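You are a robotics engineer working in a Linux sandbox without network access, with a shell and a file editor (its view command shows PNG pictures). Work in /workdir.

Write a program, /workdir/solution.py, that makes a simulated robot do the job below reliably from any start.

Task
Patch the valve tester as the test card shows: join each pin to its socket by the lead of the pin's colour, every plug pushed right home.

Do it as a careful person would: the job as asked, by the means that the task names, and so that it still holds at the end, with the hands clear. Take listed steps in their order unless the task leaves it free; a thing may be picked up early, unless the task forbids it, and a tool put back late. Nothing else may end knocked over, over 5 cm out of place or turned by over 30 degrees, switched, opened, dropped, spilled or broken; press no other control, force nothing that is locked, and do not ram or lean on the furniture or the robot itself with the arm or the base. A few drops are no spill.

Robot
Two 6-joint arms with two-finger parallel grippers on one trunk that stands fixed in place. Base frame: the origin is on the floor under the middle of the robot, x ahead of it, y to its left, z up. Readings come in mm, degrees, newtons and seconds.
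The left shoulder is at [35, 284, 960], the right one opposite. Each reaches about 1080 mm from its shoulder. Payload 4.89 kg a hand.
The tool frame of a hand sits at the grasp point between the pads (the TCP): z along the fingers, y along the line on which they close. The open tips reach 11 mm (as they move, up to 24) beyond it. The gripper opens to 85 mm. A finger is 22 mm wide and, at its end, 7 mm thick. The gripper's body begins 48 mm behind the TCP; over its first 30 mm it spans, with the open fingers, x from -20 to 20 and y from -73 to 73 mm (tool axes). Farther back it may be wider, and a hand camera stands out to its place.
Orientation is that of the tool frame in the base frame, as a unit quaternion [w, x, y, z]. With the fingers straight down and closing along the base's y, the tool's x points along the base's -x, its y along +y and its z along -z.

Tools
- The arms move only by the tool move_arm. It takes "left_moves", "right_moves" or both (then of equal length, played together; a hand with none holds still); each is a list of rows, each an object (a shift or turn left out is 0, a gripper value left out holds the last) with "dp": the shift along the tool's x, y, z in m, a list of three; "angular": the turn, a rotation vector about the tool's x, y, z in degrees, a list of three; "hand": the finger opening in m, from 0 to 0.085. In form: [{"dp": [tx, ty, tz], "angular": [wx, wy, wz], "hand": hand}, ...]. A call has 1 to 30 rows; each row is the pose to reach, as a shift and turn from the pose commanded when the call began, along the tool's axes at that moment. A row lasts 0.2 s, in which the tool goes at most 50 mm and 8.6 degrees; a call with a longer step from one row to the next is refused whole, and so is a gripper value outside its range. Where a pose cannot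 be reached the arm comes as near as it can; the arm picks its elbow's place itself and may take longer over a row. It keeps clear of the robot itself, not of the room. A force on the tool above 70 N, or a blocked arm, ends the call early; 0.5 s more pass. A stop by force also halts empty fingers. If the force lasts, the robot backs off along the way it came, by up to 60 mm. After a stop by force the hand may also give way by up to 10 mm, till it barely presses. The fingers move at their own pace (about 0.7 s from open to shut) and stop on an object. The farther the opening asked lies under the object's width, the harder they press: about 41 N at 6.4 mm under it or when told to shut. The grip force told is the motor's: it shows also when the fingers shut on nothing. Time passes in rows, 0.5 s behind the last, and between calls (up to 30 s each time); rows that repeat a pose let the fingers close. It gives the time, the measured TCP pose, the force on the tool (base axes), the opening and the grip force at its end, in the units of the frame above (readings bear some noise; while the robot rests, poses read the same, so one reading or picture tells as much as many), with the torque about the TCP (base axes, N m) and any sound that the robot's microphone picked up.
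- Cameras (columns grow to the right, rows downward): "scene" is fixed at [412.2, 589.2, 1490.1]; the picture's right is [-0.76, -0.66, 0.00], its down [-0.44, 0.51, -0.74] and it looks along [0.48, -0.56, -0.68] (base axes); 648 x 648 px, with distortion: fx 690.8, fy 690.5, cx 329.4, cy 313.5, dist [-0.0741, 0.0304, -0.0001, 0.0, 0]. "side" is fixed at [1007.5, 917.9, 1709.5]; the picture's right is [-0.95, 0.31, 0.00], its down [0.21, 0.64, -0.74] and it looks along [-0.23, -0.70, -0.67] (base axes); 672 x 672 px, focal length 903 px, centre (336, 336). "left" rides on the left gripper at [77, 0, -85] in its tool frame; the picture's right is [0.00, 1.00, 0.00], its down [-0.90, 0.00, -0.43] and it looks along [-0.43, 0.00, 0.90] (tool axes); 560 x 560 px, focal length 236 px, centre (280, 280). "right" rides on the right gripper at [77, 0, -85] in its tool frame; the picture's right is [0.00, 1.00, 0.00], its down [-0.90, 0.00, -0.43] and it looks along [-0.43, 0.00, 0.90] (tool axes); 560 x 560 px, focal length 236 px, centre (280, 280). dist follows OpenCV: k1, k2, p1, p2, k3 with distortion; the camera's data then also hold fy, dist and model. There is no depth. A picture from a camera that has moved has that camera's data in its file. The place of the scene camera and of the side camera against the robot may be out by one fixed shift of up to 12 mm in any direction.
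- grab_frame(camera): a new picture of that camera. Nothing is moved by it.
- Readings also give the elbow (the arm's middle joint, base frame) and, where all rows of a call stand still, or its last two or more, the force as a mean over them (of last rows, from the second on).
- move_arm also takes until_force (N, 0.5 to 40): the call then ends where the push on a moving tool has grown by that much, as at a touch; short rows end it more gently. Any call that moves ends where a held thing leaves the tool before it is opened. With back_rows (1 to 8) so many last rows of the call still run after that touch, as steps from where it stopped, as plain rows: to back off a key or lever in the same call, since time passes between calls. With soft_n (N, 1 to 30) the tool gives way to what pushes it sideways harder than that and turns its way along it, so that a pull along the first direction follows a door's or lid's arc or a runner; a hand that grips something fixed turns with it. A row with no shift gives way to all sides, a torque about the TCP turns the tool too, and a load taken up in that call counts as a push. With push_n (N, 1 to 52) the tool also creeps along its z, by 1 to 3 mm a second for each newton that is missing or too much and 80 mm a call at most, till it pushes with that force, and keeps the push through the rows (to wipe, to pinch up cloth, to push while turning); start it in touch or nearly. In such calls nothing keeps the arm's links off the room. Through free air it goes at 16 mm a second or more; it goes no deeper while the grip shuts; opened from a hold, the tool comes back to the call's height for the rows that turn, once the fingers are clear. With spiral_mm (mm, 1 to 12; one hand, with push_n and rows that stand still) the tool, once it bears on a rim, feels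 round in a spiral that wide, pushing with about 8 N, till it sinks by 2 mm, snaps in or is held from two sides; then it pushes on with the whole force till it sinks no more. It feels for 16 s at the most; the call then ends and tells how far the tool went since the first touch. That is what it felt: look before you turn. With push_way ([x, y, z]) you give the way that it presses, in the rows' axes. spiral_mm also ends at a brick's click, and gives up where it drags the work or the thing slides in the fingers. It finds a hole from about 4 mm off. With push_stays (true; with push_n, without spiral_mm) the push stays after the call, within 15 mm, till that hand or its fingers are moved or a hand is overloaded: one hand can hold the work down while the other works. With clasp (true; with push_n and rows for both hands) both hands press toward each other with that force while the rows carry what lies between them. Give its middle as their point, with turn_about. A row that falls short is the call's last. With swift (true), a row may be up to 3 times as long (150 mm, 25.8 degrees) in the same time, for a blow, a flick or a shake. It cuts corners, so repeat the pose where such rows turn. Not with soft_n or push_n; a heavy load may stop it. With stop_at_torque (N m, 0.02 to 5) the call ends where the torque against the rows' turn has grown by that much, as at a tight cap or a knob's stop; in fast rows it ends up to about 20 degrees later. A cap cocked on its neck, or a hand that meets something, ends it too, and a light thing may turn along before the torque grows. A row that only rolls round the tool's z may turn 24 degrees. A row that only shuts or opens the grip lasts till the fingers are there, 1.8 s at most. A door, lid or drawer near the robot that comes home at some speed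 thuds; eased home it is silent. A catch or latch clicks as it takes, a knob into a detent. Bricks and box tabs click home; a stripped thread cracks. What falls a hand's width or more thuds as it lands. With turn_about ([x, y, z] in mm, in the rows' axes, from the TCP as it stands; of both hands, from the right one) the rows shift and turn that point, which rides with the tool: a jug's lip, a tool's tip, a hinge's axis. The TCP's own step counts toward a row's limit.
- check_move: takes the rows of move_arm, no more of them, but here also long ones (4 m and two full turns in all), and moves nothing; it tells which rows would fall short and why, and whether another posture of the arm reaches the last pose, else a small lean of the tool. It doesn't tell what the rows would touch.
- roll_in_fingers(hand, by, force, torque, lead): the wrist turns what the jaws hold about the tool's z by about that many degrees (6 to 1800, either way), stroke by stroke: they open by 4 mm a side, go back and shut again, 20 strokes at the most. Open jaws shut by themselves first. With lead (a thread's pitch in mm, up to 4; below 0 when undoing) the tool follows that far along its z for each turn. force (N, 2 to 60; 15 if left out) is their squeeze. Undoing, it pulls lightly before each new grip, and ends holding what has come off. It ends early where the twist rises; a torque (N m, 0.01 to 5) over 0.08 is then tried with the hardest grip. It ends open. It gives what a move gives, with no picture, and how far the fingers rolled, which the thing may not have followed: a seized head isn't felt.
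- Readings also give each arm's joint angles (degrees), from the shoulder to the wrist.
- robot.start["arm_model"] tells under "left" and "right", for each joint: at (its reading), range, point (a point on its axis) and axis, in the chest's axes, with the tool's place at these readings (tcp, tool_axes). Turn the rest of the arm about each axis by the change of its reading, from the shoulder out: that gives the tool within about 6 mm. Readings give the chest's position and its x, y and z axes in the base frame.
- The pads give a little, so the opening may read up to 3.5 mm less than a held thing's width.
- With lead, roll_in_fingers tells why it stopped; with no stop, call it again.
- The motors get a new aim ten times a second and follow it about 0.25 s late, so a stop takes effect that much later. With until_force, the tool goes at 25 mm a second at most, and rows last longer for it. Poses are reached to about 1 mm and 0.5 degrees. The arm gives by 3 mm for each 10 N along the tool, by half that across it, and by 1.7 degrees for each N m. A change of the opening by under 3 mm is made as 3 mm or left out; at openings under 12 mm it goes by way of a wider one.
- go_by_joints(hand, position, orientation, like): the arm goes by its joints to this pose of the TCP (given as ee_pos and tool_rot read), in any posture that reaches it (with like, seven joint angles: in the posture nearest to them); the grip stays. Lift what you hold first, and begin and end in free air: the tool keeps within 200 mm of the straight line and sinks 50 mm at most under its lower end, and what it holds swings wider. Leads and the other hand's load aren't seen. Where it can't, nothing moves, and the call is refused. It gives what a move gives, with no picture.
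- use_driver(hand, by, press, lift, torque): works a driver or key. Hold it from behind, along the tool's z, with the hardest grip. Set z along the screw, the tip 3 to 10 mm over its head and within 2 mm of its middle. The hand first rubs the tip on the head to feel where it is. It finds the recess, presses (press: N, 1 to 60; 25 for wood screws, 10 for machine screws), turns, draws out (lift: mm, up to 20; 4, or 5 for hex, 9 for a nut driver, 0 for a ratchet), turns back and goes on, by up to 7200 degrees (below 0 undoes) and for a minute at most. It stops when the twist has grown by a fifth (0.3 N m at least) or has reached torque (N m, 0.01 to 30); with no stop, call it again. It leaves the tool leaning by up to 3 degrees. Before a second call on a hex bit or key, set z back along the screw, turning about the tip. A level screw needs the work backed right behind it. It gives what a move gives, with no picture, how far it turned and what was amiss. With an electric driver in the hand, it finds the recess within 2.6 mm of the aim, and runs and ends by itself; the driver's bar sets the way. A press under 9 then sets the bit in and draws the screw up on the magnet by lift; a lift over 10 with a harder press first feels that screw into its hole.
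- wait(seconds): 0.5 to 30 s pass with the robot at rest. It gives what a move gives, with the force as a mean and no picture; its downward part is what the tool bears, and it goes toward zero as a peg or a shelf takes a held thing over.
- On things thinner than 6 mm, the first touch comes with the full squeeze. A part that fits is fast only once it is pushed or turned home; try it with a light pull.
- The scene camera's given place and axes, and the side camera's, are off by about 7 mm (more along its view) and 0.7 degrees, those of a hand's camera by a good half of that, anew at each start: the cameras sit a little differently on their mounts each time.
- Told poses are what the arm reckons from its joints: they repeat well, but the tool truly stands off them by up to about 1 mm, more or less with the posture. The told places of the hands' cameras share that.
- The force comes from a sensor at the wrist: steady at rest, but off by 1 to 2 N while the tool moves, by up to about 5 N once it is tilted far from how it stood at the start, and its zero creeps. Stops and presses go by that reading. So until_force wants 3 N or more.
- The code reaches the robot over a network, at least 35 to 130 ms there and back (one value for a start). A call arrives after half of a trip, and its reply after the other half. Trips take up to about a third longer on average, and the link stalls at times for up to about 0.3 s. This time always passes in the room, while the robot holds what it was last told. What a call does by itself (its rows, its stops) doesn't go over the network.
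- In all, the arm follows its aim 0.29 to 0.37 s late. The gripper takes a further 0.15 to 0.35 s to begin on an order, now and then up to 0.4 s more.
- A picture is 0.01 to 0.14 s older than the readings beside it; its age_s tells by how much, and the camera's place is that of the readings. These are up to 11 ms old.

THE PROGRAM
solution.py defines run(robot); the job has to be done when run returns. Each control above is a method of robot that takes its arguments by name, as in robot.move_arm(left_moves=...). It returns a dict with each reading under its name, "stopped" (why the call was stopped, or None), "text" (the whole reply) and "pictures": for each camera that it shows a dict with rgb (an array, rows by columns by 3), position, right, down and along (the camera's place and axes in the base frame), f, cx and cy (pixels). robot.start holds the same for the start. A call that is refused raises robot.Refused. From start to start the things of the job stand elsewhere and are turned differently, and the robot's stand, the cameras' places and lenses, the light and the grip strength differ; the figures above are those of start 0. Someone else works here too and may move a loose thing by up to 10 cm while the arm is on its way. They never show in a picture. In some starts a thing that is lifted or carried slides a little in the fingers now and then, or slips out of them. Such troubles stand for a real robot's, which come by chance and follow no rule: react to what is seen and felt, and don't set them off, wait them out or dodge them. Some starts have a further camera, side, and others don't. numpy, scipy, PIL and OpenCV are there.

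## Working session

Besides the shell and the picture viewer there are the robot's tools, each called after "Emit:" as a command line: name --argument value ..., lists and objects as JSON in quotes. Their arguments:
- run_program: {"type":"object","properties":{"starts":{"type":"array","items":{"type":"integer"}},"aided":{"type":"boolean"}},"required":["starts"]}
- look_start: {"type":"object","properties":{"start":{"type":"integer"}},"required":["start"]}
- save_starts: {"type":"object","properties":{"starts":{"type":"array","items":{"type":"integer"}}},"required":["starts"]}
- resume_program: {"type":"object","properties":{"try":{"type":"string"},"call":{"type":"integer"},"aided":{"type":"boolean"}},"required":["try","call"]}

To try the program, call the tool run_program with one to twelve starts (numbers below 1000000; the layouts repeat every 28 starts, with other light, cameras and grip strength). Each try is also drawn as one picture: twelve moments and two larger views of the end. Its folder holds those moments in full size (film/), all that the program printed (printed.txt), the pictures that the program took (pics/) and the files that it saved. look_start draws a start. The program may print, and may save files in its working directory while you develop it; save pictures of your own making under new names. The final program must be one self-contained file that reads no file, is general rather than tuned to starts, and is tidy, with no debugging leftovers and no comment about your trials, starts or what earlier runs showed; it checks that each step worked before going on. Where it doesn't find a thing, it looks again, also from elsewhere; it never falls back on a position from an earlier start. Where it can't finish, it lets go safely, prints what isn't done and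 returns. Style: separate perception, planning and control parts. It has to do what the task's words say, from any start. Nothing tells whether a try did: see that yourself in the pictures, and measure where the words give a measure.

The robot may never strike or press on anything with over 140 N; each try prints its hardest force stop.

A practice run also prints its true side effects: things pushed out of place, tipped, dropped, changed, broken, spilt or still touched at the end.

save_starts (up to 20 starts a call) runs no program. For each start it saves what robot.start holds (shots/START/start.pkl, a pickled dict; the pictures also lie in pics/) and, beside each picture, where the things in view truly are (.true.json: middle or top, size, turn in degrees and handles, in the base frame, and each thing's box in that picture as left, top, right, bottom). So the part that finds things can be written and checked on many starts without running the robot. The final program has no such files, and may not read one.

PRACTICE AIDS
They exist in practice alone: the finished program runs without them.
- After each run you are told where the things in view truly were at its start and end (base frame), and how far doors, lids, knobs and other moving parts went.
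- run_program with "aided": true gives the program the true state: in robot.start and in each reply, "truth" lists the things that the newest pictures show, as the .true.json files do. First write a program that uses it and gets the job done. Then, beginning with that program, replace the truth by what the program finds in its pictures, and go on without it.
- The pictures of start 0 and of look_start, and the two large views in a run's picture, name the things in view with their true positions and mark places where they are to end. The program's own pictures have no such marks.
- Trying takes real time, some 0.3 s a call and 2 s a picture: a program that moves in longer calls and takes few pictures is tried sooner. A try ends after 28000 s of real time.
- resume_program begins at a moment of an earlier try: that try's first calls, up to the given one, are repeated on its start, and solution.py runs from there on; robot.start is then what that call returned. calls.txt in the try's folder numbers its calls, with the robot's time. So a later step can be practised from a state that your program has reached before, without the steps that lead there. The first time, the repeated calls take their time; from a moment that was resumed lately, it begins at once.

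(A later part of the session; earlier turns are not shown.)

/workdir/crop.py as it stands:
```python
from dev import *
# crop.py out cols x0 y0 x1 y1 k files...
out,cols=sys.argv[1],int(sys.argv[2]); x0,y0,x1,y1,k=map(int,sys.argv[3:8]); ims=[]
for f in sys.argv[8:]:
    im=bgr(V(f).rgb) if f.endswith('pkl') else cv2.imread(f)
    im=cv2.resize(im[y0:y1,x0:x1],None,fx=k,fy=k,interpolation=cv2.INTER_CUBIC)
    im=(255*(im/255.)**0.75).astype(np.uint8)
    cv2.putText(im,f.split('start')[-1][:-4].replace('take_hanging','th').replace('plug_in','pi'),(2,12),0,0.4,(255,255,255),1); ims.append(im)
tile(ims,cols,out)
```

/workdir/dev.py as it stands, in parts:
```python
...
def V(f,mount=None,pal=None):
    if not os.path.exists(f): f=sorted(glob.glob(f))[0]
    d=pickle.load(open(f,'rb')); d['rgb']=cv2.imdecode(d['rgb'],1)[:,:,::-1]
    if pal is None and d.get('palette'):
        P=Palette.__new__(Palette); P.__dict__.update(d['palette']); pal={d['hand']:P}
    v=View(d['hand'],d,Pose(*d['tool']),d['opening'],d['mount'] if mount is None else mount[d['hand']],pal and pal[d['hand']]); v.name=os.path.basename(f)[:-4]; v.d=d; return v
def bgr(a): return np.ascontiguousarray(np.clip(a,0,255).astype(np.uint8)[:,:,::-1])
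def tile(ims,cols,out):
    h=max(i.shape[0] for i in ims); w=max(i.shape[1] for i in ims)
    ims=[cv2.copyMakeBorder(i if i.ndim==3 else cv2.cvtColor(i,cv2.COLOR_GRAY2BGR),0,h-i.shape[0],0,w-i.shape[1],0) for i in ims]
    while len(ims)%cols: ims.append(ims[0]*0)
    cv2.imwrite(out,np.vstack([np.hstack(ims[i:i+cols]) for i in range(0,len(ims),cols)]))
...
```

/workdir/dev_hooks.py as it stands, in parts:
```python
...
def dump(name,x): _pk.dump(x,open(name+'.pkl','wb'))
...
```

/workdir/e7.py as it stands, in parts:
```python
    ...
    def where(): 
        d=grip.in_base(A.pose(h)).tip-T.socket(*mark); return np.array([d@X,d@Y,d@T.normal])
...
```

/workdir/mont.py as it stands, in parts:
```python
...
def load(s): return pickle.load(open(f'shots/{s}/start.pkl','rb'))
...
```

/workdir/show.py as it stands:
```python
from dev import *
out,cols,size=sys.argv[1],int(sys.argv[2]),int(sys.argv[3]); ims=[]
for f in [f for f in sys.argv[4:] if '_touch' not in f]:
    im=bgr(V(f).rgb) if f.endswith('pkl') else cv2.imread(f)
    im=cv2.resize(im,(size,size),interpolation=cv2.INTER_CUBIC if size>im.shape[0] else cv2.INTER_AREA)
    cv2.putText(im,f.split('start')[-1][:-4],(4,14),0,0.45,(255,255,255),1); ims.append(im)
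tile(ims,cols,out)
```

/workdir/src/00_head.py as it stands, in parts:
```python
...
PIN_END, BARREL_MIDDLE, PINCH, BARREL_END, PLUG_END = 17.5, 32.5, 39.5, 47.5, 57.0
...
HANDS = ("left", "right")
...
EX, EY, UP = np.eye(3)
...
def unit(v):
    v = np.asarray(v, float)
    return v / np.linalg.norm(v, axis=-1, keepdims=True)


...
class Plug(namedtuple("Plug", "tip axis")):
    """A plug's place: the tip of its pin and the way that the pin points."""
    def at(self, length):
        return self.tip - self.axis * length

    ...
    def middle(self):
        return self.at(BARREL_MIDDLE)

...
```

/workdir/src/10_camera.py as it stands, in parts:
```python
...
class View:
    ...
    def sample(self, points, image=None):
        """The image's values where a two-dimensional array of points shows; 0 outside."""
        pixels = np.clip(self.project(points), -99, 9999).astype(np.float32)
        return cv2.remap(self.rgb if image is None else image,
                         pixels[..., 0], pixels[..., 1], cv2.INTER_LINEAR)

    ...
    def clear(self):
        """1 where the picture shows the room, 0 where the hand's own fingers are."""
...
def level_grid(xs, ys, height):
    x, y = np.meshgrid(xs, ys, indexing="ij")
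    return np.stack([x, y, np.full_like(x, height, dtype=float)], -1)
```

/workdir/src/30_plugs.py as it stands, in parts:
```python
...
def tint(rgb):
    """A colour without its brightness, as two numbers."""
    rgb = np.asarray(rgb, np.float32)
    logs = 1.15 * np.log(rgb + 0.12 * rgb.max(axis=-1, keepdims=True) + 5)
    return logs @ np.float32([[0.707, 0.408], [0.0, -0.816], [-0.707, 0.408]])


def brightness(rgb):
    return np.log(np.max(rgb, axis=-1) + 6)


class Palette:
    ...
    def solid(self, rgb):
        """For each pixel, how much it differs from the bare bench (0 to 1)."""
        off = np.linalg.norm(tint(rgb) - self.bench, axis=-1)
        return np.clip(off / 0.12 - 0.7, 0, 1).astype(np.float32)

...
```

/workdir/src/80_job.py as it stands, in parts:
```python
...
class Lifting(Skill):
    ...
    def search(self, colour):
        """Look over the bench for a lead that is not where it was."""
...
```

```bash
cd /workdir; cat > t44.py <<'E'
import glob,re,sys
for f in sorted(glob.glob('runs/01[567]_start*/log.txt')):
    last=None;snap=None;seen=set()
    for l in open(f):
        if l.startswith('pick '): last=l
        if 'aim_at_plug' in l and 'snap' in l: snap=l.split()[-1]
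        if ' lower t=' in l and last:
            c=float(last.split()[-1]); col=last.split()[1]
            if c>0.06 and col not in seen: print(f[:-8]+'/'+snap+'.pkl',c); seen.add(col)
            last=None
E
python t44.py; python crop.py v/a.png 4 170 200 390 420 2 $(python t44.py | cut -d' ' -f1 | head -12)
```

```text
runs/015_start11/s033_left_aim_at_plug_purple.pkl 0.11
runs/015_start11/s081_left_aim_at_plug_brown.pkl 0.12
runs/015_start11/s113_left_aim_at_plug_orange.pkl 0.45
runs/015_start11/s145_left_aim_at_plug_white.pkl 0.13
runs/015_start12/s034_left_aim_at_plug_purple.pkl 0.14
runs/015_start19/s074_left_aim_at_plug_brown.pkl 0.31
runs/015_start2/s034_left_aim_at_plug_purple.pkl 0.13
runs/015_start2/s082_left_aim_at_plug_brown.pkl 0.11
runs/015_start2/s114_left_aim_at_plug_orange.pkl 0.59
runs/015_start2/s130_left_aim_at_plug_green.pkl 0.22
runs/015_start2/s146_left_aim_at_plug_white.pkl 0.26
runs/015_start4/s065_left_aim_at_plug_purple.pkl 0.11
runs/015_start4/s129_left_aim_at_plug_brown.pkl 0.2
runs/015_start4/s161_left_aim_at_plug_orange.pkl 0.35
runs/015_start4/s177_left_aim_at_plug_green.pkl 0.11
runs/015_start4/s193_left_aim_at_plug_white.pkl 0.23
runs/015_start5/s083_left_aim_at_plug_brown.pkl 0.16
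runs/015_start5/s115_left_aim_at_plug_orange.pkl 0.24
runs/015_start5/s131_left_aim_at_plug_green.pkl 0.08
runs/015_start5/s147_left_aim_at_plug_white.pkl 0.19
runs/015_start6/s034_left_aim_at_plug_purple.pkl 0.28
runs/015_start6/s082_left_aim_at_plug_brown.pkl 0.07
runs/015_start6/s114_left_aim_at_plug_orange.pkl 0.19
runs/015_start6/s130_left_aim_at_plug_green.pkl 0.07
runs/015_start6/s146_left_aim_at_plug_white.pkl 0.12
runs/015_start8/s034_left_aim_at_plug_purple.pkl 0.08
runs/015_start8/s114_left_aim_at_plug_orange.pkl 0.35
runs/015_start8/s130_left_aim_at_plug_green.pkl 0.15
runs/015_start8/s146_left_aim_at_plug_white.pkl 0.1
runs/016_start29/s041_left_aim_at_plug_purple.pkl 0.2
runs/016_start29/s092_left_aim_at_plug_brown.pkl 0.1
runs/016_start29/s126_left_aim_at_plug_orange.pkl 0.74
runs/016_start29/s143_left_aim_at_plug_green.pkl 0.11
runs/016_start29/s160_left_aim_at_plug_white.pkl 0.38
runs/016_start41/s122_left_aim_at_plug_orange.pkl 0.23
runs/016_start41/s139_left_aim_at_plug_green.pkl 0.13
runs/016_start42/s121_left_aim_at_plug_orange.pkl 0.27
runs/016_start42/s155_left_aim_at_plug_white.pkl 0.12
runs/016_start44/s035_left_aim_at_plug_purple.pkl 0.31
runs/016_start44/s122_left_aim_at_plug_orange.pkl 0.25
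runs/016_start44/s156_left_aim_at_plug_white.pkl 0.08
runs/016_start45/s086_left_aim_at_plug_brown.pkl 0.1
runs/016_start45/s120_left_aim_at_plug_orange.pkl 0.2
runs/016_start45/s154_left_aim_at_plug_white.pkl 0.15
runs/016_start46/s035_left_aim_at_plug_purple.pkl 0.14
runs/016_start46/s086_left_aim_at_plug_brown.pkl 0.09
runs/016_start46/s120_left_aim_at_plug_orange.pkl 0.3
runs/016_start46/s137_left_aim_at_plug_green.pkl 0.08
runs/016_start46/s154_left_aim_at_plug_white.pkl 0.07
runs/016_start48/s034_left_aim_at_plug_purple.pkl 0.08
runs/016_start48/s085_left_aim_at_plug_brown.pkl 0.07
runs/016_start48/s119_left_aim_at_plug_orange.pkl 0.31
runs/016_start48/s136_left_aim_at_plug_green.pkl 0.19
runs/016_start48/s153_left_aim_at_plug_white.pkl 0.09
runs/016_start50/s035_left_aim_at_plug_purple.pkl 0.14
runs/016_start50/s086_left_aim_at_plug_brown.pkl 0.11
runs/016_start50/s120_left_aim_at_plug_orange.pkl 0.34
runs/016_start50/s137_left_aim_at_plug_green.pkl 0.12
runs/016_start51/s036_left_aim_at_plug_purple.pkl 0.57
runs/016_start51/s121_left_aim_at_plug_orange.pkl 0.32
runs/016_start51/s155_left_aim_at_plug_white.pkl 0.2
runs/016_start52/s035_left_aim_at_plug_purple.pkl 0.25
runs/016_start52/s122_left_aim_at_plug_orange.pkl 0.18
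runs/016_start52/s139_left_aim_at_plug_green.pkl 0.11
runs/016_start52/s156_left_aim_at_plug_white.pkl 0.19
runs/016_start54/s035_left_aim_at_plug_purple.pkl 0.21
runs/016_start54/s052_right_aim_at_plug_yellow.pkl 0.17
runs/016_start54/s120_left_aim_at_plug_orange.pkl 0.39
runs/016_start54/s137_left_aim_at_plug_green.pkl 0.18
runs/016_start54/s154_left_aim_at_plug_white.pkl 0.11
runs/016_start55/s037_left_aim_at_plug_purple.pkl 0.09
runs/016_start55/s122_left_aim_at_plug_orange.pkl 0.17
runs/016_start55/s139_left_aim_at_plug_green.pkl 0.13
runs/016_start55/s156_left_aim_at_plug_white.pkl 0.12
runs/017_start111/s049_left_aim_at_plug_green.pkl 0.09
runs/017_start111/s066_left_aim_at_plug_white.pkl 0.17
runs/017_start111/s158_left_aim_at_plug_orange.pkl 0.23
runs/017_start56/s035_left_aim_at_plug_purple.pkl 0.16
runs/017_start56/s052_right_aim_at_plug_yellow.pkl 0.11
runs/017_start56/s128_left_aim_at_plug_orange.pkl 0.15
runs/017_start56/s162_left_aim_at_plug_white.pkl 0.14
runs/017_start58/s035_left_aim_at_plug_purple.pkl 0.1
runs/017_start58/s120_left_aim_at_plug_orange.pkl 0.42
runs/017_start58/s137_left_aim_at_plug_green.pkl 0.2
runs/017_start58/s154_left_aim_at_plug_white.pkl 0.17
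runs/017_start59/s034_left_aim_at_plug_purple.pkl 0.29
runs/017_start59/s068_left_aim_at_plug_brown.pkl 0.12
runs/017_start59/s102_left_aim_at_plug_orange.pkl 0.34
runs/017_start59/s136_left_aim_at_plug_green.pkl 0.11
runs/017_start59/s153_left_aim_at_plug_white.pkl 0.15
runs/017_start61/s034_left_aim_at_plug_purple.pkl 0.25
runs/017_start61/s085_left_aim_at_plug_brown.pkl 0.16
runs/017_start61/s119_left_aim_at_plug_orange.pkl 0.34
runs/017_start61/s136_left_aim_at_plug_green.pkl 0.1
runs/017_start61/s153_left_aim_at_plug_white.pkl 0.27
runs/017_start63/s034_left_aim_at_plug_purple.pkl 0.08
runs/017_start63/s123_left_aim_at_plug_orange.pkl 0.21
runs/017_start63/s157_left_aim_at_plug_white.pkl 0.08
runs/017_start65/s035_left_aim_at_plug_purple.pkl 0.35
runs/017_start65/s052_right_aim_at_plug_grey.pkl 0.13
runs/017_start65/s092_left_aim_at_plug_green.pkl 0.12
runs/017_start65/s109_left_aim_at_plug_brown.pkl 0.09
runs/017_start65/s143_left_aim_at_plug_orange.pkl 0.28
runs/017_start66/s034_left_aim_at_plug_purple.pkl 0.17
runs/017_start66/s085_left_aim_at_plug_brown.pkl 0.07
runs/017_start66/s104_right_aim_at_plug_red.pkl 0.16
runs/017_start66/s154_left_aim_at_plug_orange.pkl 0.18
runs/017_start66/s171_left_aim_at_plug_green.pkl 0.1
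runs/017_start68/s035_left_aim_at_plug_purple.pkl 0.23
runs/017_start68/s124_left_aim_at_plug_orange.pkl 0.32
runs/017_start68/s158_left_aim_at_plug_white.pkl 0.64
runs/017_start75/s070_left_aim_at_plug_brown.pkl 0.22
runs/017_start75/s156_left_aim_at_plug_white.pkl 0.15
runs/017_start77/s034_left_aim_at_plug_purple.pkl 0.22
runs/017_start77/s121_left_aim_at_plug_orange.pkl 0.3
runs/017_start77/s157_left_aim_at_plug_white.pkl 0.19
runs/017_start83/s066_left_aim_at_plug_white.pkl 0.19
runs/017_start83/s090_left_aim_at_plug_purple.pkl 0.07
runs/017_start83/s158_left_aim_at_plug_orange.pkl 0.31
```

View /workdir/v/a.png

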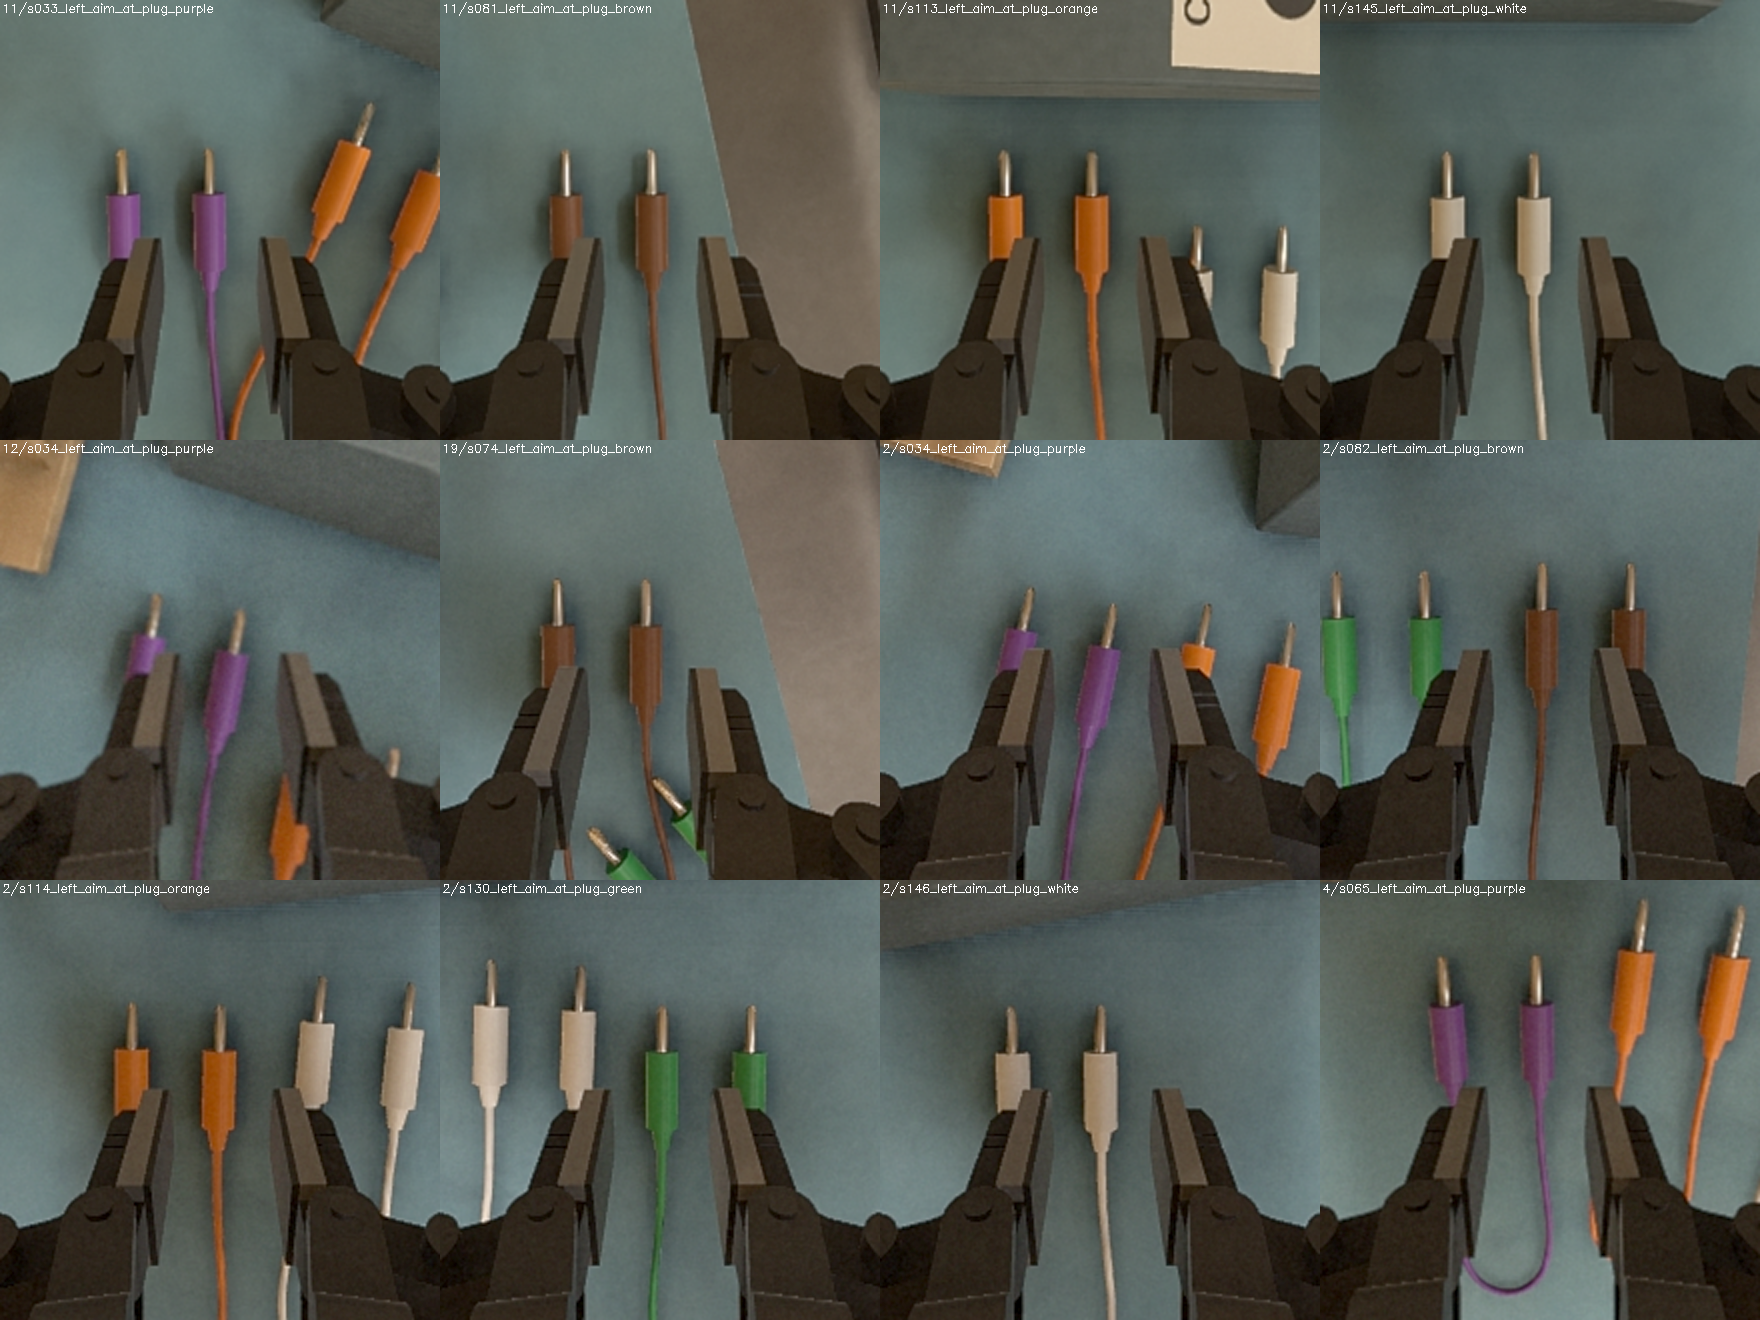

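```bash
cd /workdir; cat > t45.py <<'E'
from dev import *
np.set_printoptions(precision=2)
rows=[]
for f in sorted(glob.glob('runs/01[67]_start*/log.txt')):
    last=None;snap=None;seen=set()
    for l in open(f):
        if l.startswith('pick '): last=l
        if 'aim_at_plug' in l and 'snap' in l: snap=l.split()[-1]
        if ' lower t=' in l and last:
            col=last.split()[1]
            if col not in seen:
                seen.add(col)
                m=re.search(r'mid \[(.*?)\] ax \[(.*?)\]',last); mid=np.array(m[1].split(),float); ax=unit(np.array(m[2].split(),float))
                rows.append((f[:-8]+'/'+snap+'.pkl',col,Plug(mid+ax*BARREL_MIDDLE,ax)))
            last=None
pickle.dump([(a,b,tuple(c)) for a,b,c in rows],open('picks.pkl','wb'))
out={}
for f,col,p in rows:
    v=V(f); side=np.cross(UP,p.axis)
    line=np.array([p.at(s) for s in np.linspace(21,44,12)])
    zone=line[:,None]+side*np.array([*range(-20,-10),*range(11,21)])[:,None]
    ok=v.sample(zone,v.clear())>0.99
    t=tint(v.sample(zone))[ok]; b=tint(v.sample(line[:,None]+side*np.linspace(-4,4,9)[:,None])).reshape(-1,2)
    o=np.arange(-50,51,2.); g=level_grid(p.middle[0]+o,p.middle[1]+o,745); c=v.sample(g,v.clear())>0.99
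    loc=np.median(tint(v.sample(g))[c],0)
    n=lambda a,b:np.linalg.norm(a-b,axis=-1)
    out.setdefault(col,[]).append([np.percentile(n(t,v.palette.bench),80),np.percentile(n(t,loc),80),np.percentile(n(b,v.palette.bench),30),np.percentile(n(b,loc),30)])
for c,a in out.items(): a=np.array(a); print(c,len(a),'bench/global max',a[:,0].max().round(2),'bench/local',np.sort(a[:,1])[-3:],'barrel/global min',np.sort(a[:,2])[:2],'barrel/local',np.sort(a[:,3])[:2])
E
python t45.py
```

```text
blue 24 bench/global max 0.05 bench/local [0.05 0.05 0.07] barrel/global min [0.54 0.54] barrel/local [0.56 0.57]
purple 24 bench/global max 0.32 bench/local [0.22 0.22 0.23] barrel/global min [0.54 0.55] barrel/local [0.53 0.53]
yellow 24 bench/global max 0.16 bench/local [0.04 0.04 0.09] barrel/global min [1.45 1.5 ] barrel/local [1.42 1.46]
grey 24 bench/global max 0.06 bench/local [0.04 0.04 0.05] barrel/global min [0.28 0.28] barrel/local [0.25 0.26]
brown 24 bench/global max 0.18 bench/local [0.06 0.07 0.13] barrel/global min [0.67 0.68] barrel/local [0.62 0.63]
red 24 bench/global max 1.38 bench/local [0.08 0.09 1.34] barrel/global min [1.35 1.36] barrel/local [1.29 1.3 ]
orange 24 bench/global max 0.3 bench/local [0.18 0.18 0.2 ] barrel/global min [1.05 1.07] barrel/local [1.   1.02]
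green 24 bench/global max 0.14 bench/local [0.1  0.11 0.11] barrel/global min [0.46 0.47] barrel/local [0.45 0.45]
white 24 bench/global max 0.27 bench/local [0.13 0.13 0.15] barrel/global min [0.31 0.32] barrel/local [0.28 0.29]
```

```bash
cd /workdir; cat > t46.py <<'E'
from dev import *
np.set_printoptions(precision=2)
def things(v):
    tints=tint(v.rgb); off=np.linalg.norm(tints-v.palette.bench,axis=-1)
    flat=np.where(((off<0.4)&(v.clear()>0))[...,None],tints-v.palette.bench,0)
    ground=np.stack([cv2.medianBlur((flat[...,i]*250+128).astype(np.uint8),51) for i in (0,1)],-1)
    local=np.linalg.norm(tints-v.palette.bench-(ground-128.)/250,axis=-1)
    return (np.clip(np.minimum(off,local)/0.1-1.2,0,1)*v.clear()).astype(np.float32)
out={};ims=[];bad=[]
for f,col,p in pickle.load(open('picks.pkl','rb')):
    p=Plug(*p);v=V(f); side=np.cross(UP,p.axis)
    line=np.array([p.at(s) for s in np.linspace(21,44,12)])
    zone=line[:,None]+side*np.array([*range(-20,-10),*range(11,21)])[:,None]
    ok=v.sample(zone,v.clear())>0.99
    T=things(v)
    a=[v.sample(zone,v.solid())[ok].mean(),v.sample(zone,T)[ok].mean(),v.sample(line[:,None]+side*np.linspace(-4,4,9)[:,None],T).mean()]
    out.setdefault(col,[]).append(a); bad.append((a[1],f))
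for c,a in out.items(): a=np.array(a); print(c,len(a),'old',np.sort(a[:,0])[-4:],'new',np.sort(a[:,1])[-4:],'barrel',np.sort(a[:,2])[:3])
for _,f in sorted(bad)[-6:]:
    v=V(f); ims+=[bgr(v.rgb)[130:430,130:430],(things(v)*255).astype(np.uint8)[130:430,130:430]]
tile(ims,6,'v/a.png')
E
python t46.py
```

```text
blue 24 old [0. 0. 0. 0.] new [0. 0. 0. 0.] barrel [1. 1. 1.]
purple 24 old [0.44 0.46 0.47 0.66] new [0.38 0.39 0.42 0.44] barrel [1. 1. 1.]
yellow 24 old [0.03 0.06 0.12 0.23] new [0.03 0.05 0.11 0.21] barrel [1. 1. 1.]
grey 24 old [0.   0.01 0.01 0.12] new [0.   0.   0.   0.11] barrel [1. 1. 1.]
brown 24 old [0.11 0.13 0.19 0.31] new [0.07 0.07 0.09 0.22] barrel [1. 1. 1.]
red 24 old [0.02 0.02 0.02 0.44] new [0.01 0.01 0.01 0.43] barrel [1. 1. 1.]
orange 24 old [0.46 0.5  0.53 0.9 ] new [0.37 0.37 0.37 0.65] barrel [0.41 0.6  1.  ]
green 24 old [0.16 0.2  0.21 0.24] new [0.12 0.12 0.12 0.15] barrel [1. 1. 1.]
white 24 old [0.25 0.32 0.45 0.81] new [0.09 0.09 0.18 0.42] barrel [0.4  0.54 1.  ]
```

View /workdir/v/a.png

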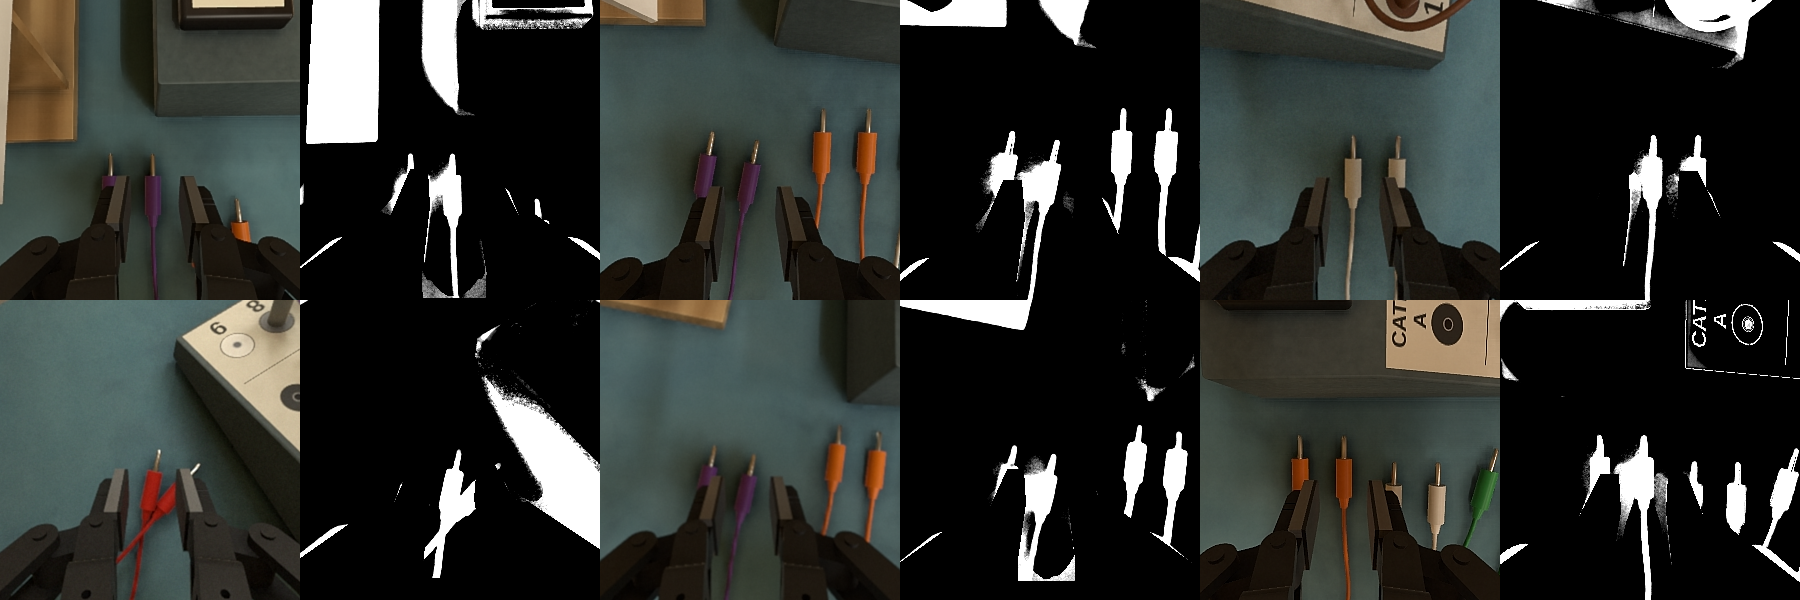

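```bash
cd /workdir; python - <<'E'
s=open('t46.py').read()
i=s.index('def things'); j=s.index('out={};')
s=s[:i]+'''def things(v):
    light=brightness(v.rgb); bare=v.clear()-v.solid()>0.5
    filled=np.where(bare,light,np.median(light[bare]))
    ground=cv2.medianBlur((filled*40).astype(np.uint8),51)/40
    off=np.linalg.norm(tint(v.rgb)-v.palette.bench,axis=-1)
    return (np.clip((off-np.clip(0.2+1.2*(ground-light),0.14,0.4))/0.1,0,1)*v.clear()).astype(np.float32)
'''+s[j:]
open('t46.py','w').write(s)
E
python t46.py
```

```text
blue 24 old [0. 0. 0. 0.] new [0. 0. 0. 0.] barrel [0.98 1.   1.  ]
purple 24 old [0.44 0.46 0.47 0.66] new [0. 0. 0. 0.] barrel [1. 1. 1.]
yellow 24 old [0.03 0.06 0.12 0.23] new [0.   0.01 0.02 0.1 ] barrel [1. 1. 1.]
grey 24 old [0.   0.01 0.01 0.12] new [0.   0.   0.   0.06] barrel [0.79 0.8  0.83]
brown 24 old [0.11 0.13 0.19 0.31] new [0. 0. 0. 0.] barrel [1. 1. 1.]
red 24 old [0.02 0.02 0.02 0.44] new [0.   0.   0.   0.41] barrel [1. 1. 1.]
orange 24 old [0.46 0.5  0.53 0.9 ] new [0.   0.01 0.01 0.02] barrel [0.41 0.6  1.  ]
green 24 old [0.16 0.2  0.21 0.24] new [0. 0. 0. 0.] barrel [0.94 1.   1.  ]
white 24 old [0.25 0.32 0.45 0.81] new [0. 0. 0. 0.] barrel [0.4  0.54 1.  ]
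```

View /workdir/v/a.png

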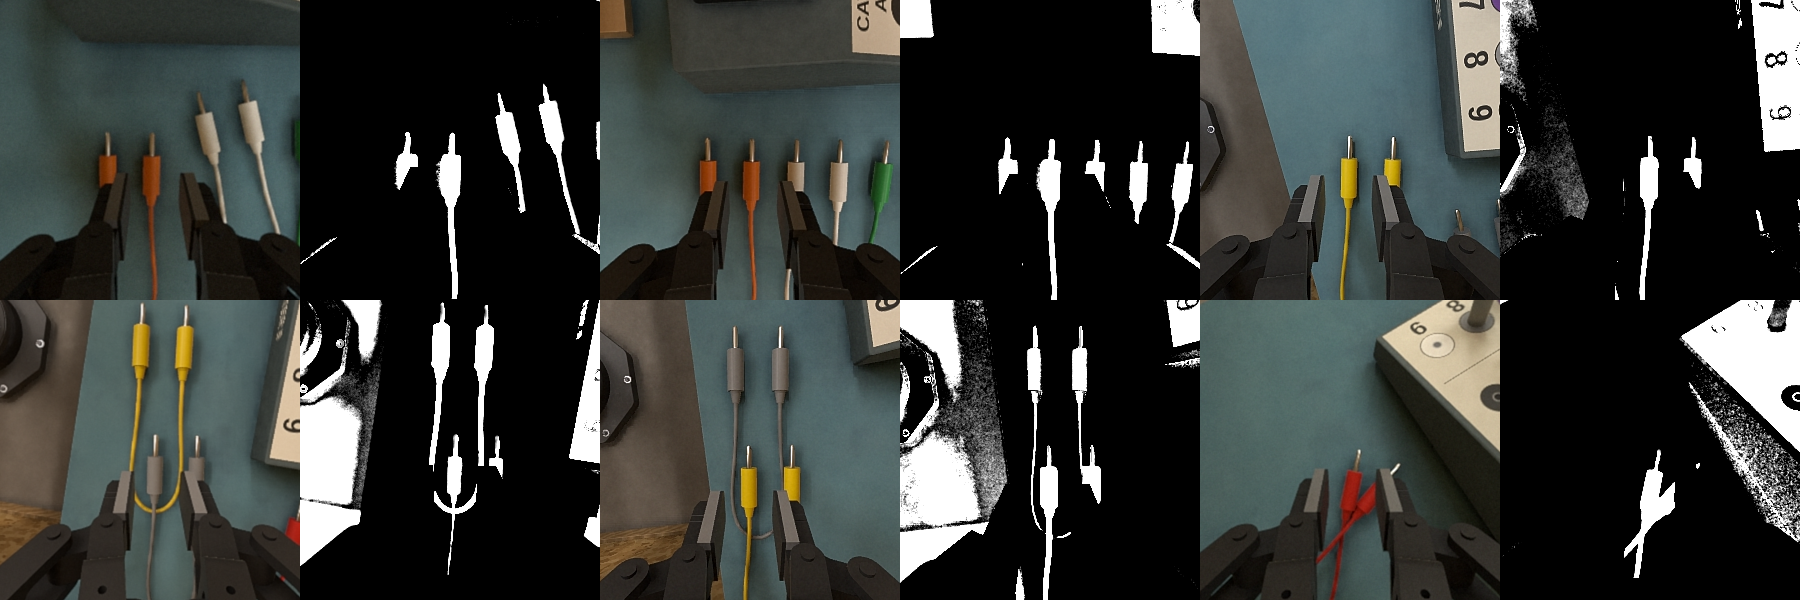

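```bash
cd /workdir; for s in 56 65; do grep -h "^order" runs/017_start$s/log.txt; done; grep -h "^order" runs/016_start54/log.txt runs/017_start66/log.txt; grep -n "===== yellow" -A22 runs/017_start56/log.txt | cut -c1-200; ls runs/017_start56 | sed -n 55,85p | tr '\n' ' '; python show.py v/a.png 4 480 runs/017_start56/s05[2-6]*.pkl runs/017_start56/s06[89]*pkl runs/017_start56/s07[0-4]*
```

```text
order [blue, purple, yellow, grey, brown, red, orange, green, white] set()
order [blue, purple, grey, yellow, green, brown, red, orange, white] {('yellow', 'grey'), ('brown', 'green')}
order [blue, purple, yellow, grey, brown, red, orange, green, white] {('grey', 'yellow')}
order [blue, purple, yellow, grey, brown, red, orange, green, white] {('blue', 'red'), ('red', 'blue')}
220:===== yellow
221-pick yellow Plug(mid [ 698.6 -249.1  744.7] ax [0.27 0.96 0.  ]) [[19.3 -5.3  0. ], -105.47] 0.00
222-   [166] aim_at_plug t=398.2 real=650 n=23  R [ 697.8 -252.8  825.7] e=0.5/0.3 F=[-0.5 -2.   0.2] o=25.6  
223-   [167] snap s052_right_aim_at_plug_yellow
224-pick yellow Plug(mid [ 699.4 -251.7  744.7] ax [ 0.28  0.96 -0.  ]) [[19.2 -5.6  0. ], -106.24] 0.11
225-   [168] lower t=400.4 real=652 n=3  R [ 699.1 -255.6  781.4] e=0.8/0.1 F=[-0.8 -1.6  0.5] o=25.6  
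226-   [169] settle t=401.4 real=653 n=1  R [ 697.8 -255.5  781. ] e=0.6/0.1 F=[-0.4 -1.7  1. ] o=25.6  
227-   [170] lower t=403.4 real=655 n=6 {'until_force': 4} R [ 698.6 -255.2  765.2] e=0.3/0.1 F=[-1.1 -2.3  0.3] o=25.6  
228-   [171] pick_up t=405.0 real=657 n=1  R [ 698.3 -255.2  765.7] e=0.6/0.6 F=[-2.  -1.2  2.4] o=11.6  
229-grip right Plug(mid [-3.9  0.  21. ] ax [0.94 0.   0.35])
230-   [172] leave t=406.8 real=661 n=2 {'until_force': 14.0} R [ 698.5 -255.2  790. ] e=0.3/0.2 F=[-0.5 -2.  -0.3] o=11.6  
231-   [173] leave t=409.0 real=665 n=2 {'until_force': 14.0} R [ 698.  -255.1  824.7] e=0.7/0.1 F=[-0.7 -2.2 -0.2] o=11.6  
232-   [174] present t=419.8 real=686 n=10 {'until_force': 7.0} R [ 698.3 -254.9 1072.1] e=0.5/0.1 F=[-1.1 -2.6 -0.2] o=11.6  
233-   [175] present t=425.7 real=699 n=21  R [ 609.8    1.7 1036.2] e=0.8/0.4 F=[-0.9 -2.6  0.4] o=11.6  
234-   [176] present t=431.1 real=710 n=23  R [ 794.6  220.4 1040.3] e=0.5/0.2 F=[-0.9 -2.8  0.3] o=11.6  [heard: thud]
235-   [177] watch_hanging t=434.1 real=715 n=11  L [691.7 288.5 936.9] e=0.6/0.3 F=[-1.3 -0.1  1.6] o=44.8  
236-   [179] snap s053_left_watch_hanging_yellow
237-   [180] watch_hanging t=442.1 real=722 n=11  L [710.8 346.4 936.3] e=0.7/0.3 F=[-2.1 -0.8  0.1] o=44.8  
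238-   [181] snap s054_left_watch_hanging_yellow
239-hanging Plug(mid [778.5 302.8 835.1] ax [-0.01 -0.08 -1.  ]) 0.76 expected [757.3 299.8 830.3] held Plug(mid [ 802.6  233.  1024.9] ax [ 0.46 -0.68 -0.56])
240-   [182] take_hanging t=444.6 real=725 n=6  L [742.6 321.9 889.3] e=0.5/0.3 F=[-1.8 -0.3  0.7] o=44.8  
241-   [183] snap s055_left_take_hanging_yellow
242-refit Plug(mid [778.5 302.8 835.2] ax [-0.01 -0.07 -1.  ]) 0.76
s046_touch.pkl s047_left_plug_in_purple.pkl s048_right_check_tester_purple.pkl s049_right_feel_panel_purple.pkl s050_right_feel_panel_purple.pkl s050_touch.pkl s051_right_plug_in_purple.pkl s052_right_aim_at_plug_yellow.pkl s053_left_watch_hanging_yellow.pkl s054_left_watch_hanging_yellow.pkl s055_left_take_hanging_yellow.pkl s056_left_take_hanging_yellow.pkl s057_right_watch_hanging_yellow.pkl s058_right_watch_hanging_yellow.pkl s059_right_take_hanging_yellow.pkl s060_right_take_hanging_yellow.pkl s061_left_check_tester_yellow.pkl s062_right_feel_panel_yellow.pkl s063_right_feel_panel_yellow.pkl s063_touch.pkl s064_right_plug_in_yellow.pkl s065_left_check_tester_yellow.pkl s066_left_feel_panel_yellow.pkl s067_left_feel_panel_yellow.pkl s067_touch.pkl s068_left_plug_in_yellow.pkl s069_right_aim_at_plug_grey.pkl s070_left_patch_grey.pkl s071_right_patch_grey.pkl s072_scene_patch_grey.jpg s073_right_search_grey.pkl 
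```

View /workdir/v/a.png

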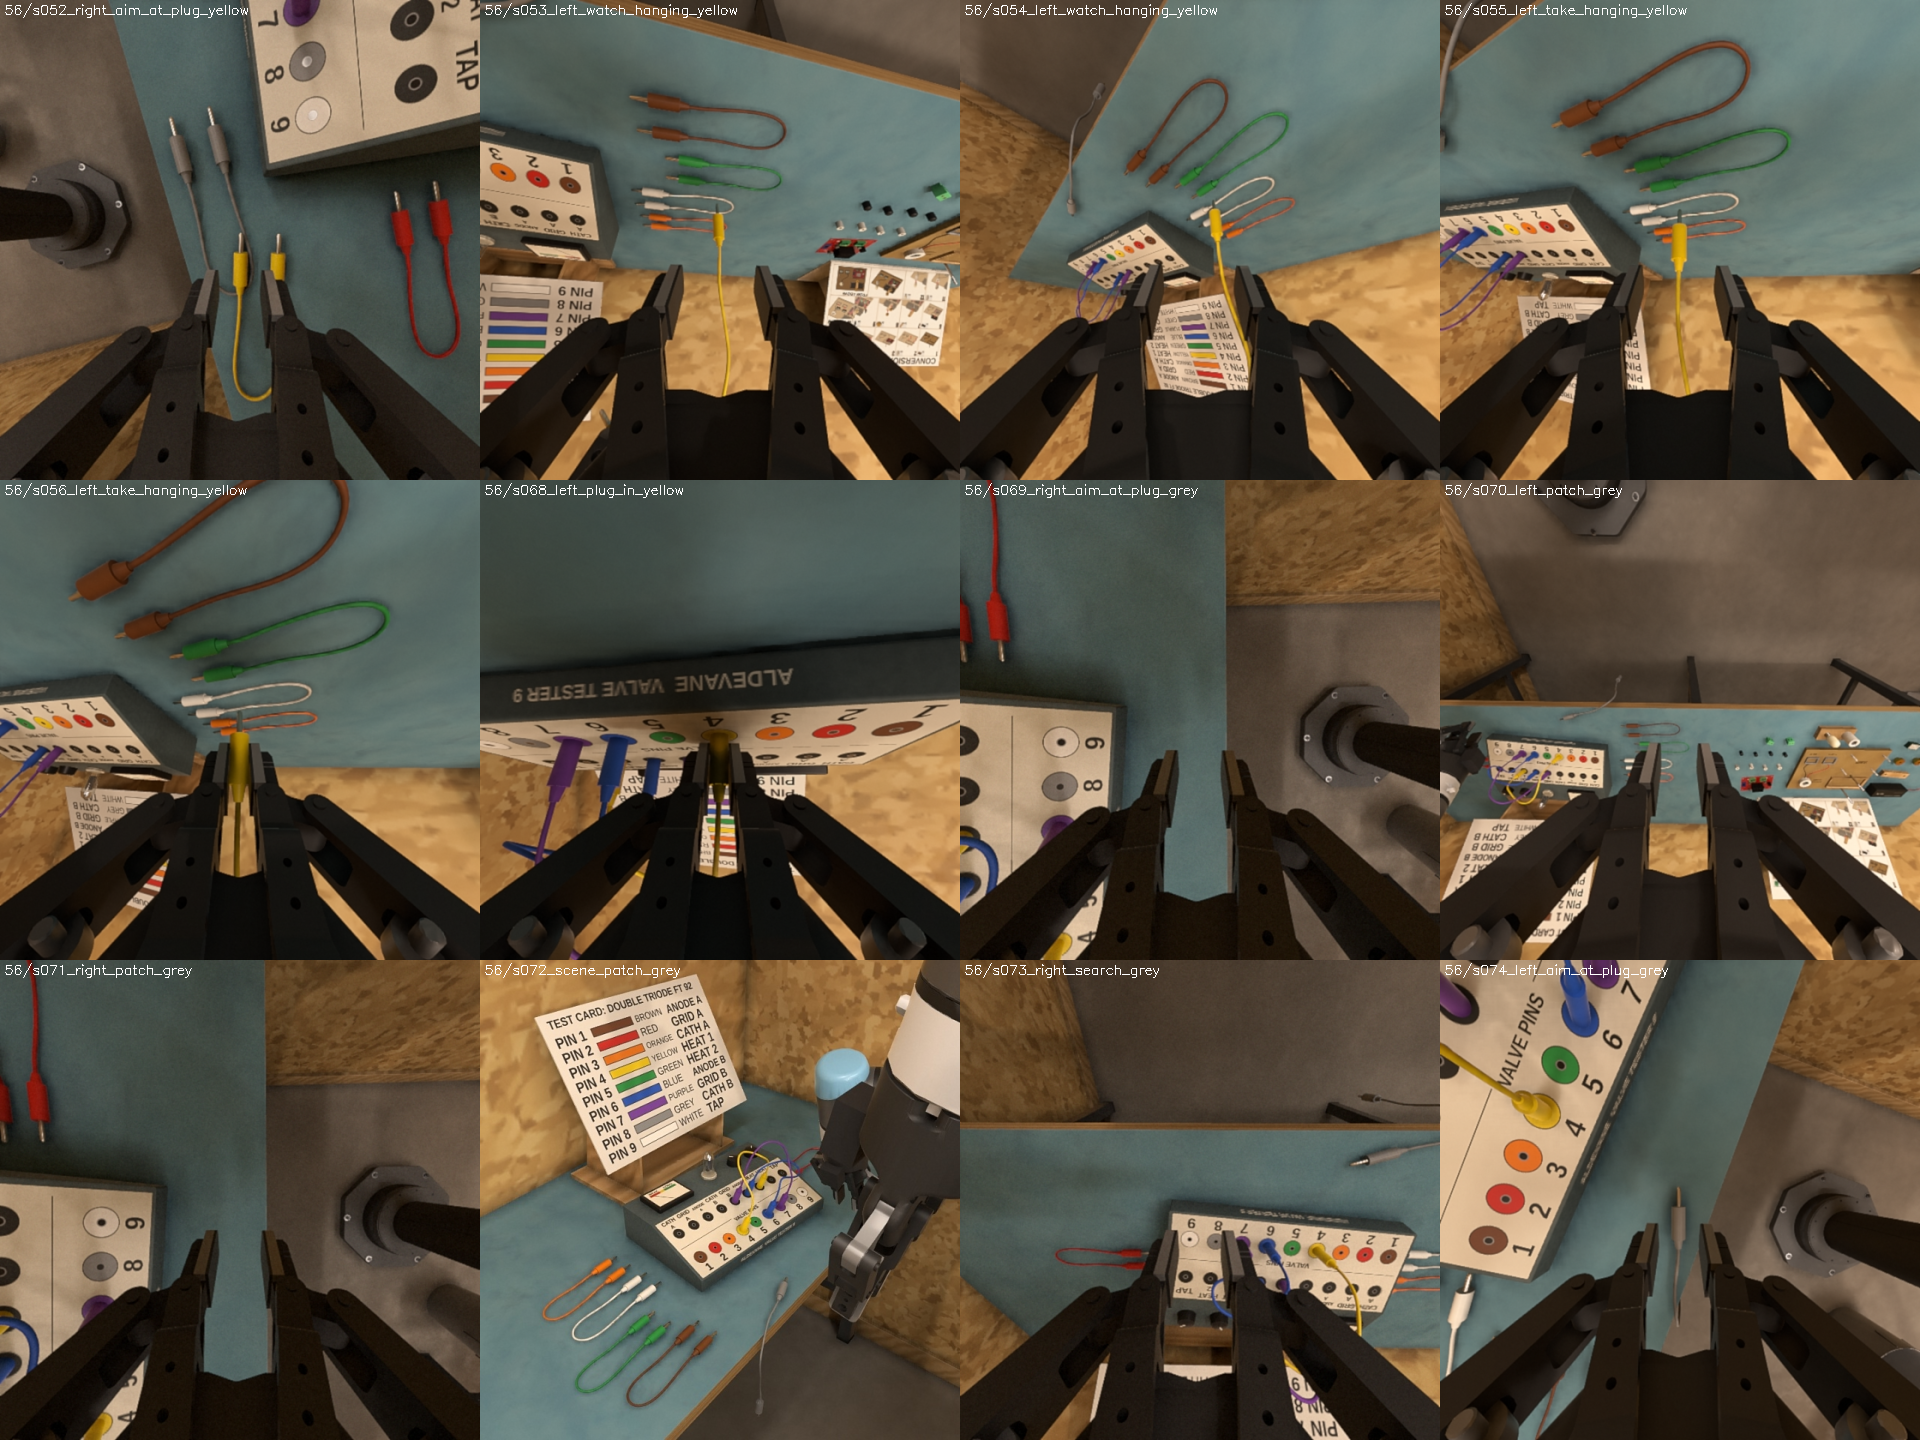

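```bash
cd /workdir; grep -c "thud" runs/01[567]_start*/log.txt | grep -v ":0"; for d in runs/01[4567]_start*; do s=${d##*start}; echo "$((s%28)) $d $(grep -h '^order' $d/log.txt | sed 's/.*\] //')"; done | sort -n | cut -c1-150
```

```text
runs/015_start19/log.txt:1
runs/016_start55/log.txt:3
runs/017_start56/log.txt:1
0 runs/017_start56 set()
1 runs/016_start29 set()
2 runs/015_start2 order [blue, purple, yellow, grey, brown, red, orange, green, white]
2 runs/017_start58 set()
3 runs/017_start59 {('yellow', 'grey')}
4 runs/015_start4 order [blue, purple, yellow, grey, brown, red, orange, green, white]
5 runs/015_start5 order [blue, purple, yellow, grey, brown, red, orange, green, white]
5 runs/017_start61 set()
6 runs/015_start6 order [blue, purple, yellow, grey, brown, red, orange, green, white]
7 runs/017_start63 set()
8 runs/014_start8 
8 runs/015_start8 order [blue, purple, yellow, grey, brown, red, orange, green, white]
9 runs/017_start65 {('yellow', 'grey'), ('brown', 'green')}
10 runs/017_start66 {('blue', 'red'), ('red', 'blue')}
11 runs/015_start11 order [blue, purple, yellow, grey, brown, red, orange, green, white]
12 runs/015_start12 order [blue, purple, yellow, grey, brown, red, orange, green, white]
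12 runs/017_start68 set()
13 runs/016_start41 set()
14 runs/016_start42 set()
16 runs/016_start44 set()
17 runs/016_start45 set()
18 runs/016_start46 set()
19 runs/015_start19 order [blue, purple, grey, brown, red, orange, yellow, green, white]
19 runs/017_start75 {('green', 'brown'), ('yellow', 'grey')}
20 runs/016_start48 set()
21 runs/017_start77 {('green', 'brown'), ('brown', 'green')}
22 runs/016_start50 set()
23 runs/016_start51 set()
24 runs/016_start52 {('red', 'grey')}
26 runs/016_start54 {('grey', 'yellow')}
27 runs/016_start55 set()
27 runs/017_start111 {('purple', 'white'), ('grey', 'white')}
27 runs/017_start83 {('purple', 'white'), ('grey', 'white')}
```

```bash
cd /workdir; cat > t47.py <<'E'
from dev import *
ims=[];seen=set()
for d in sorted(glob.glob('runs/01[567]_start*'),key=lambda d:(int(d.split('start')[1])%28,-int(d[5:8]))):
    k=int(d.split('start')[1])%28
    if k in seen: continue
    fs=sorted(glob.glob(d+'/s0[012]*_*look_over*.pkl')) or sorted(glob.glob(d+'/s0[012]*_*bench*.pkl'))
    if not fs: print(d,os.listdir(d)[:0],'none'); continue
    seen.add(k); row=[]
    for h in HANDS:
        v=V([f for f in fs if h in f][0])
        g=level_grid(np.arange(v.tool.p[0]+330,590,-1.6)[:270],v.tool.p[1]+(np.arange(200,-130,-1.6) if h=='left' else np.arange(200,-260,-1.6)),743)
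        row.append(bgr(255*(v.sample(g)/255)**0.7))
    h=min(len(r) for r in row); im=np.ascontiguousarray(np.hstack([r[:h] for r in row])); cv2.putText(im,str(k),(4,18),0,0.7,(255,255,255),2); ims.append(im)
tile(ims,4,'v/a.png')
E
python t47.py
```

```text
runs/015_start4 [] none
runs/015_start6 [] none
runs/015_start8 [] none
runs/015_start11 [] none
```

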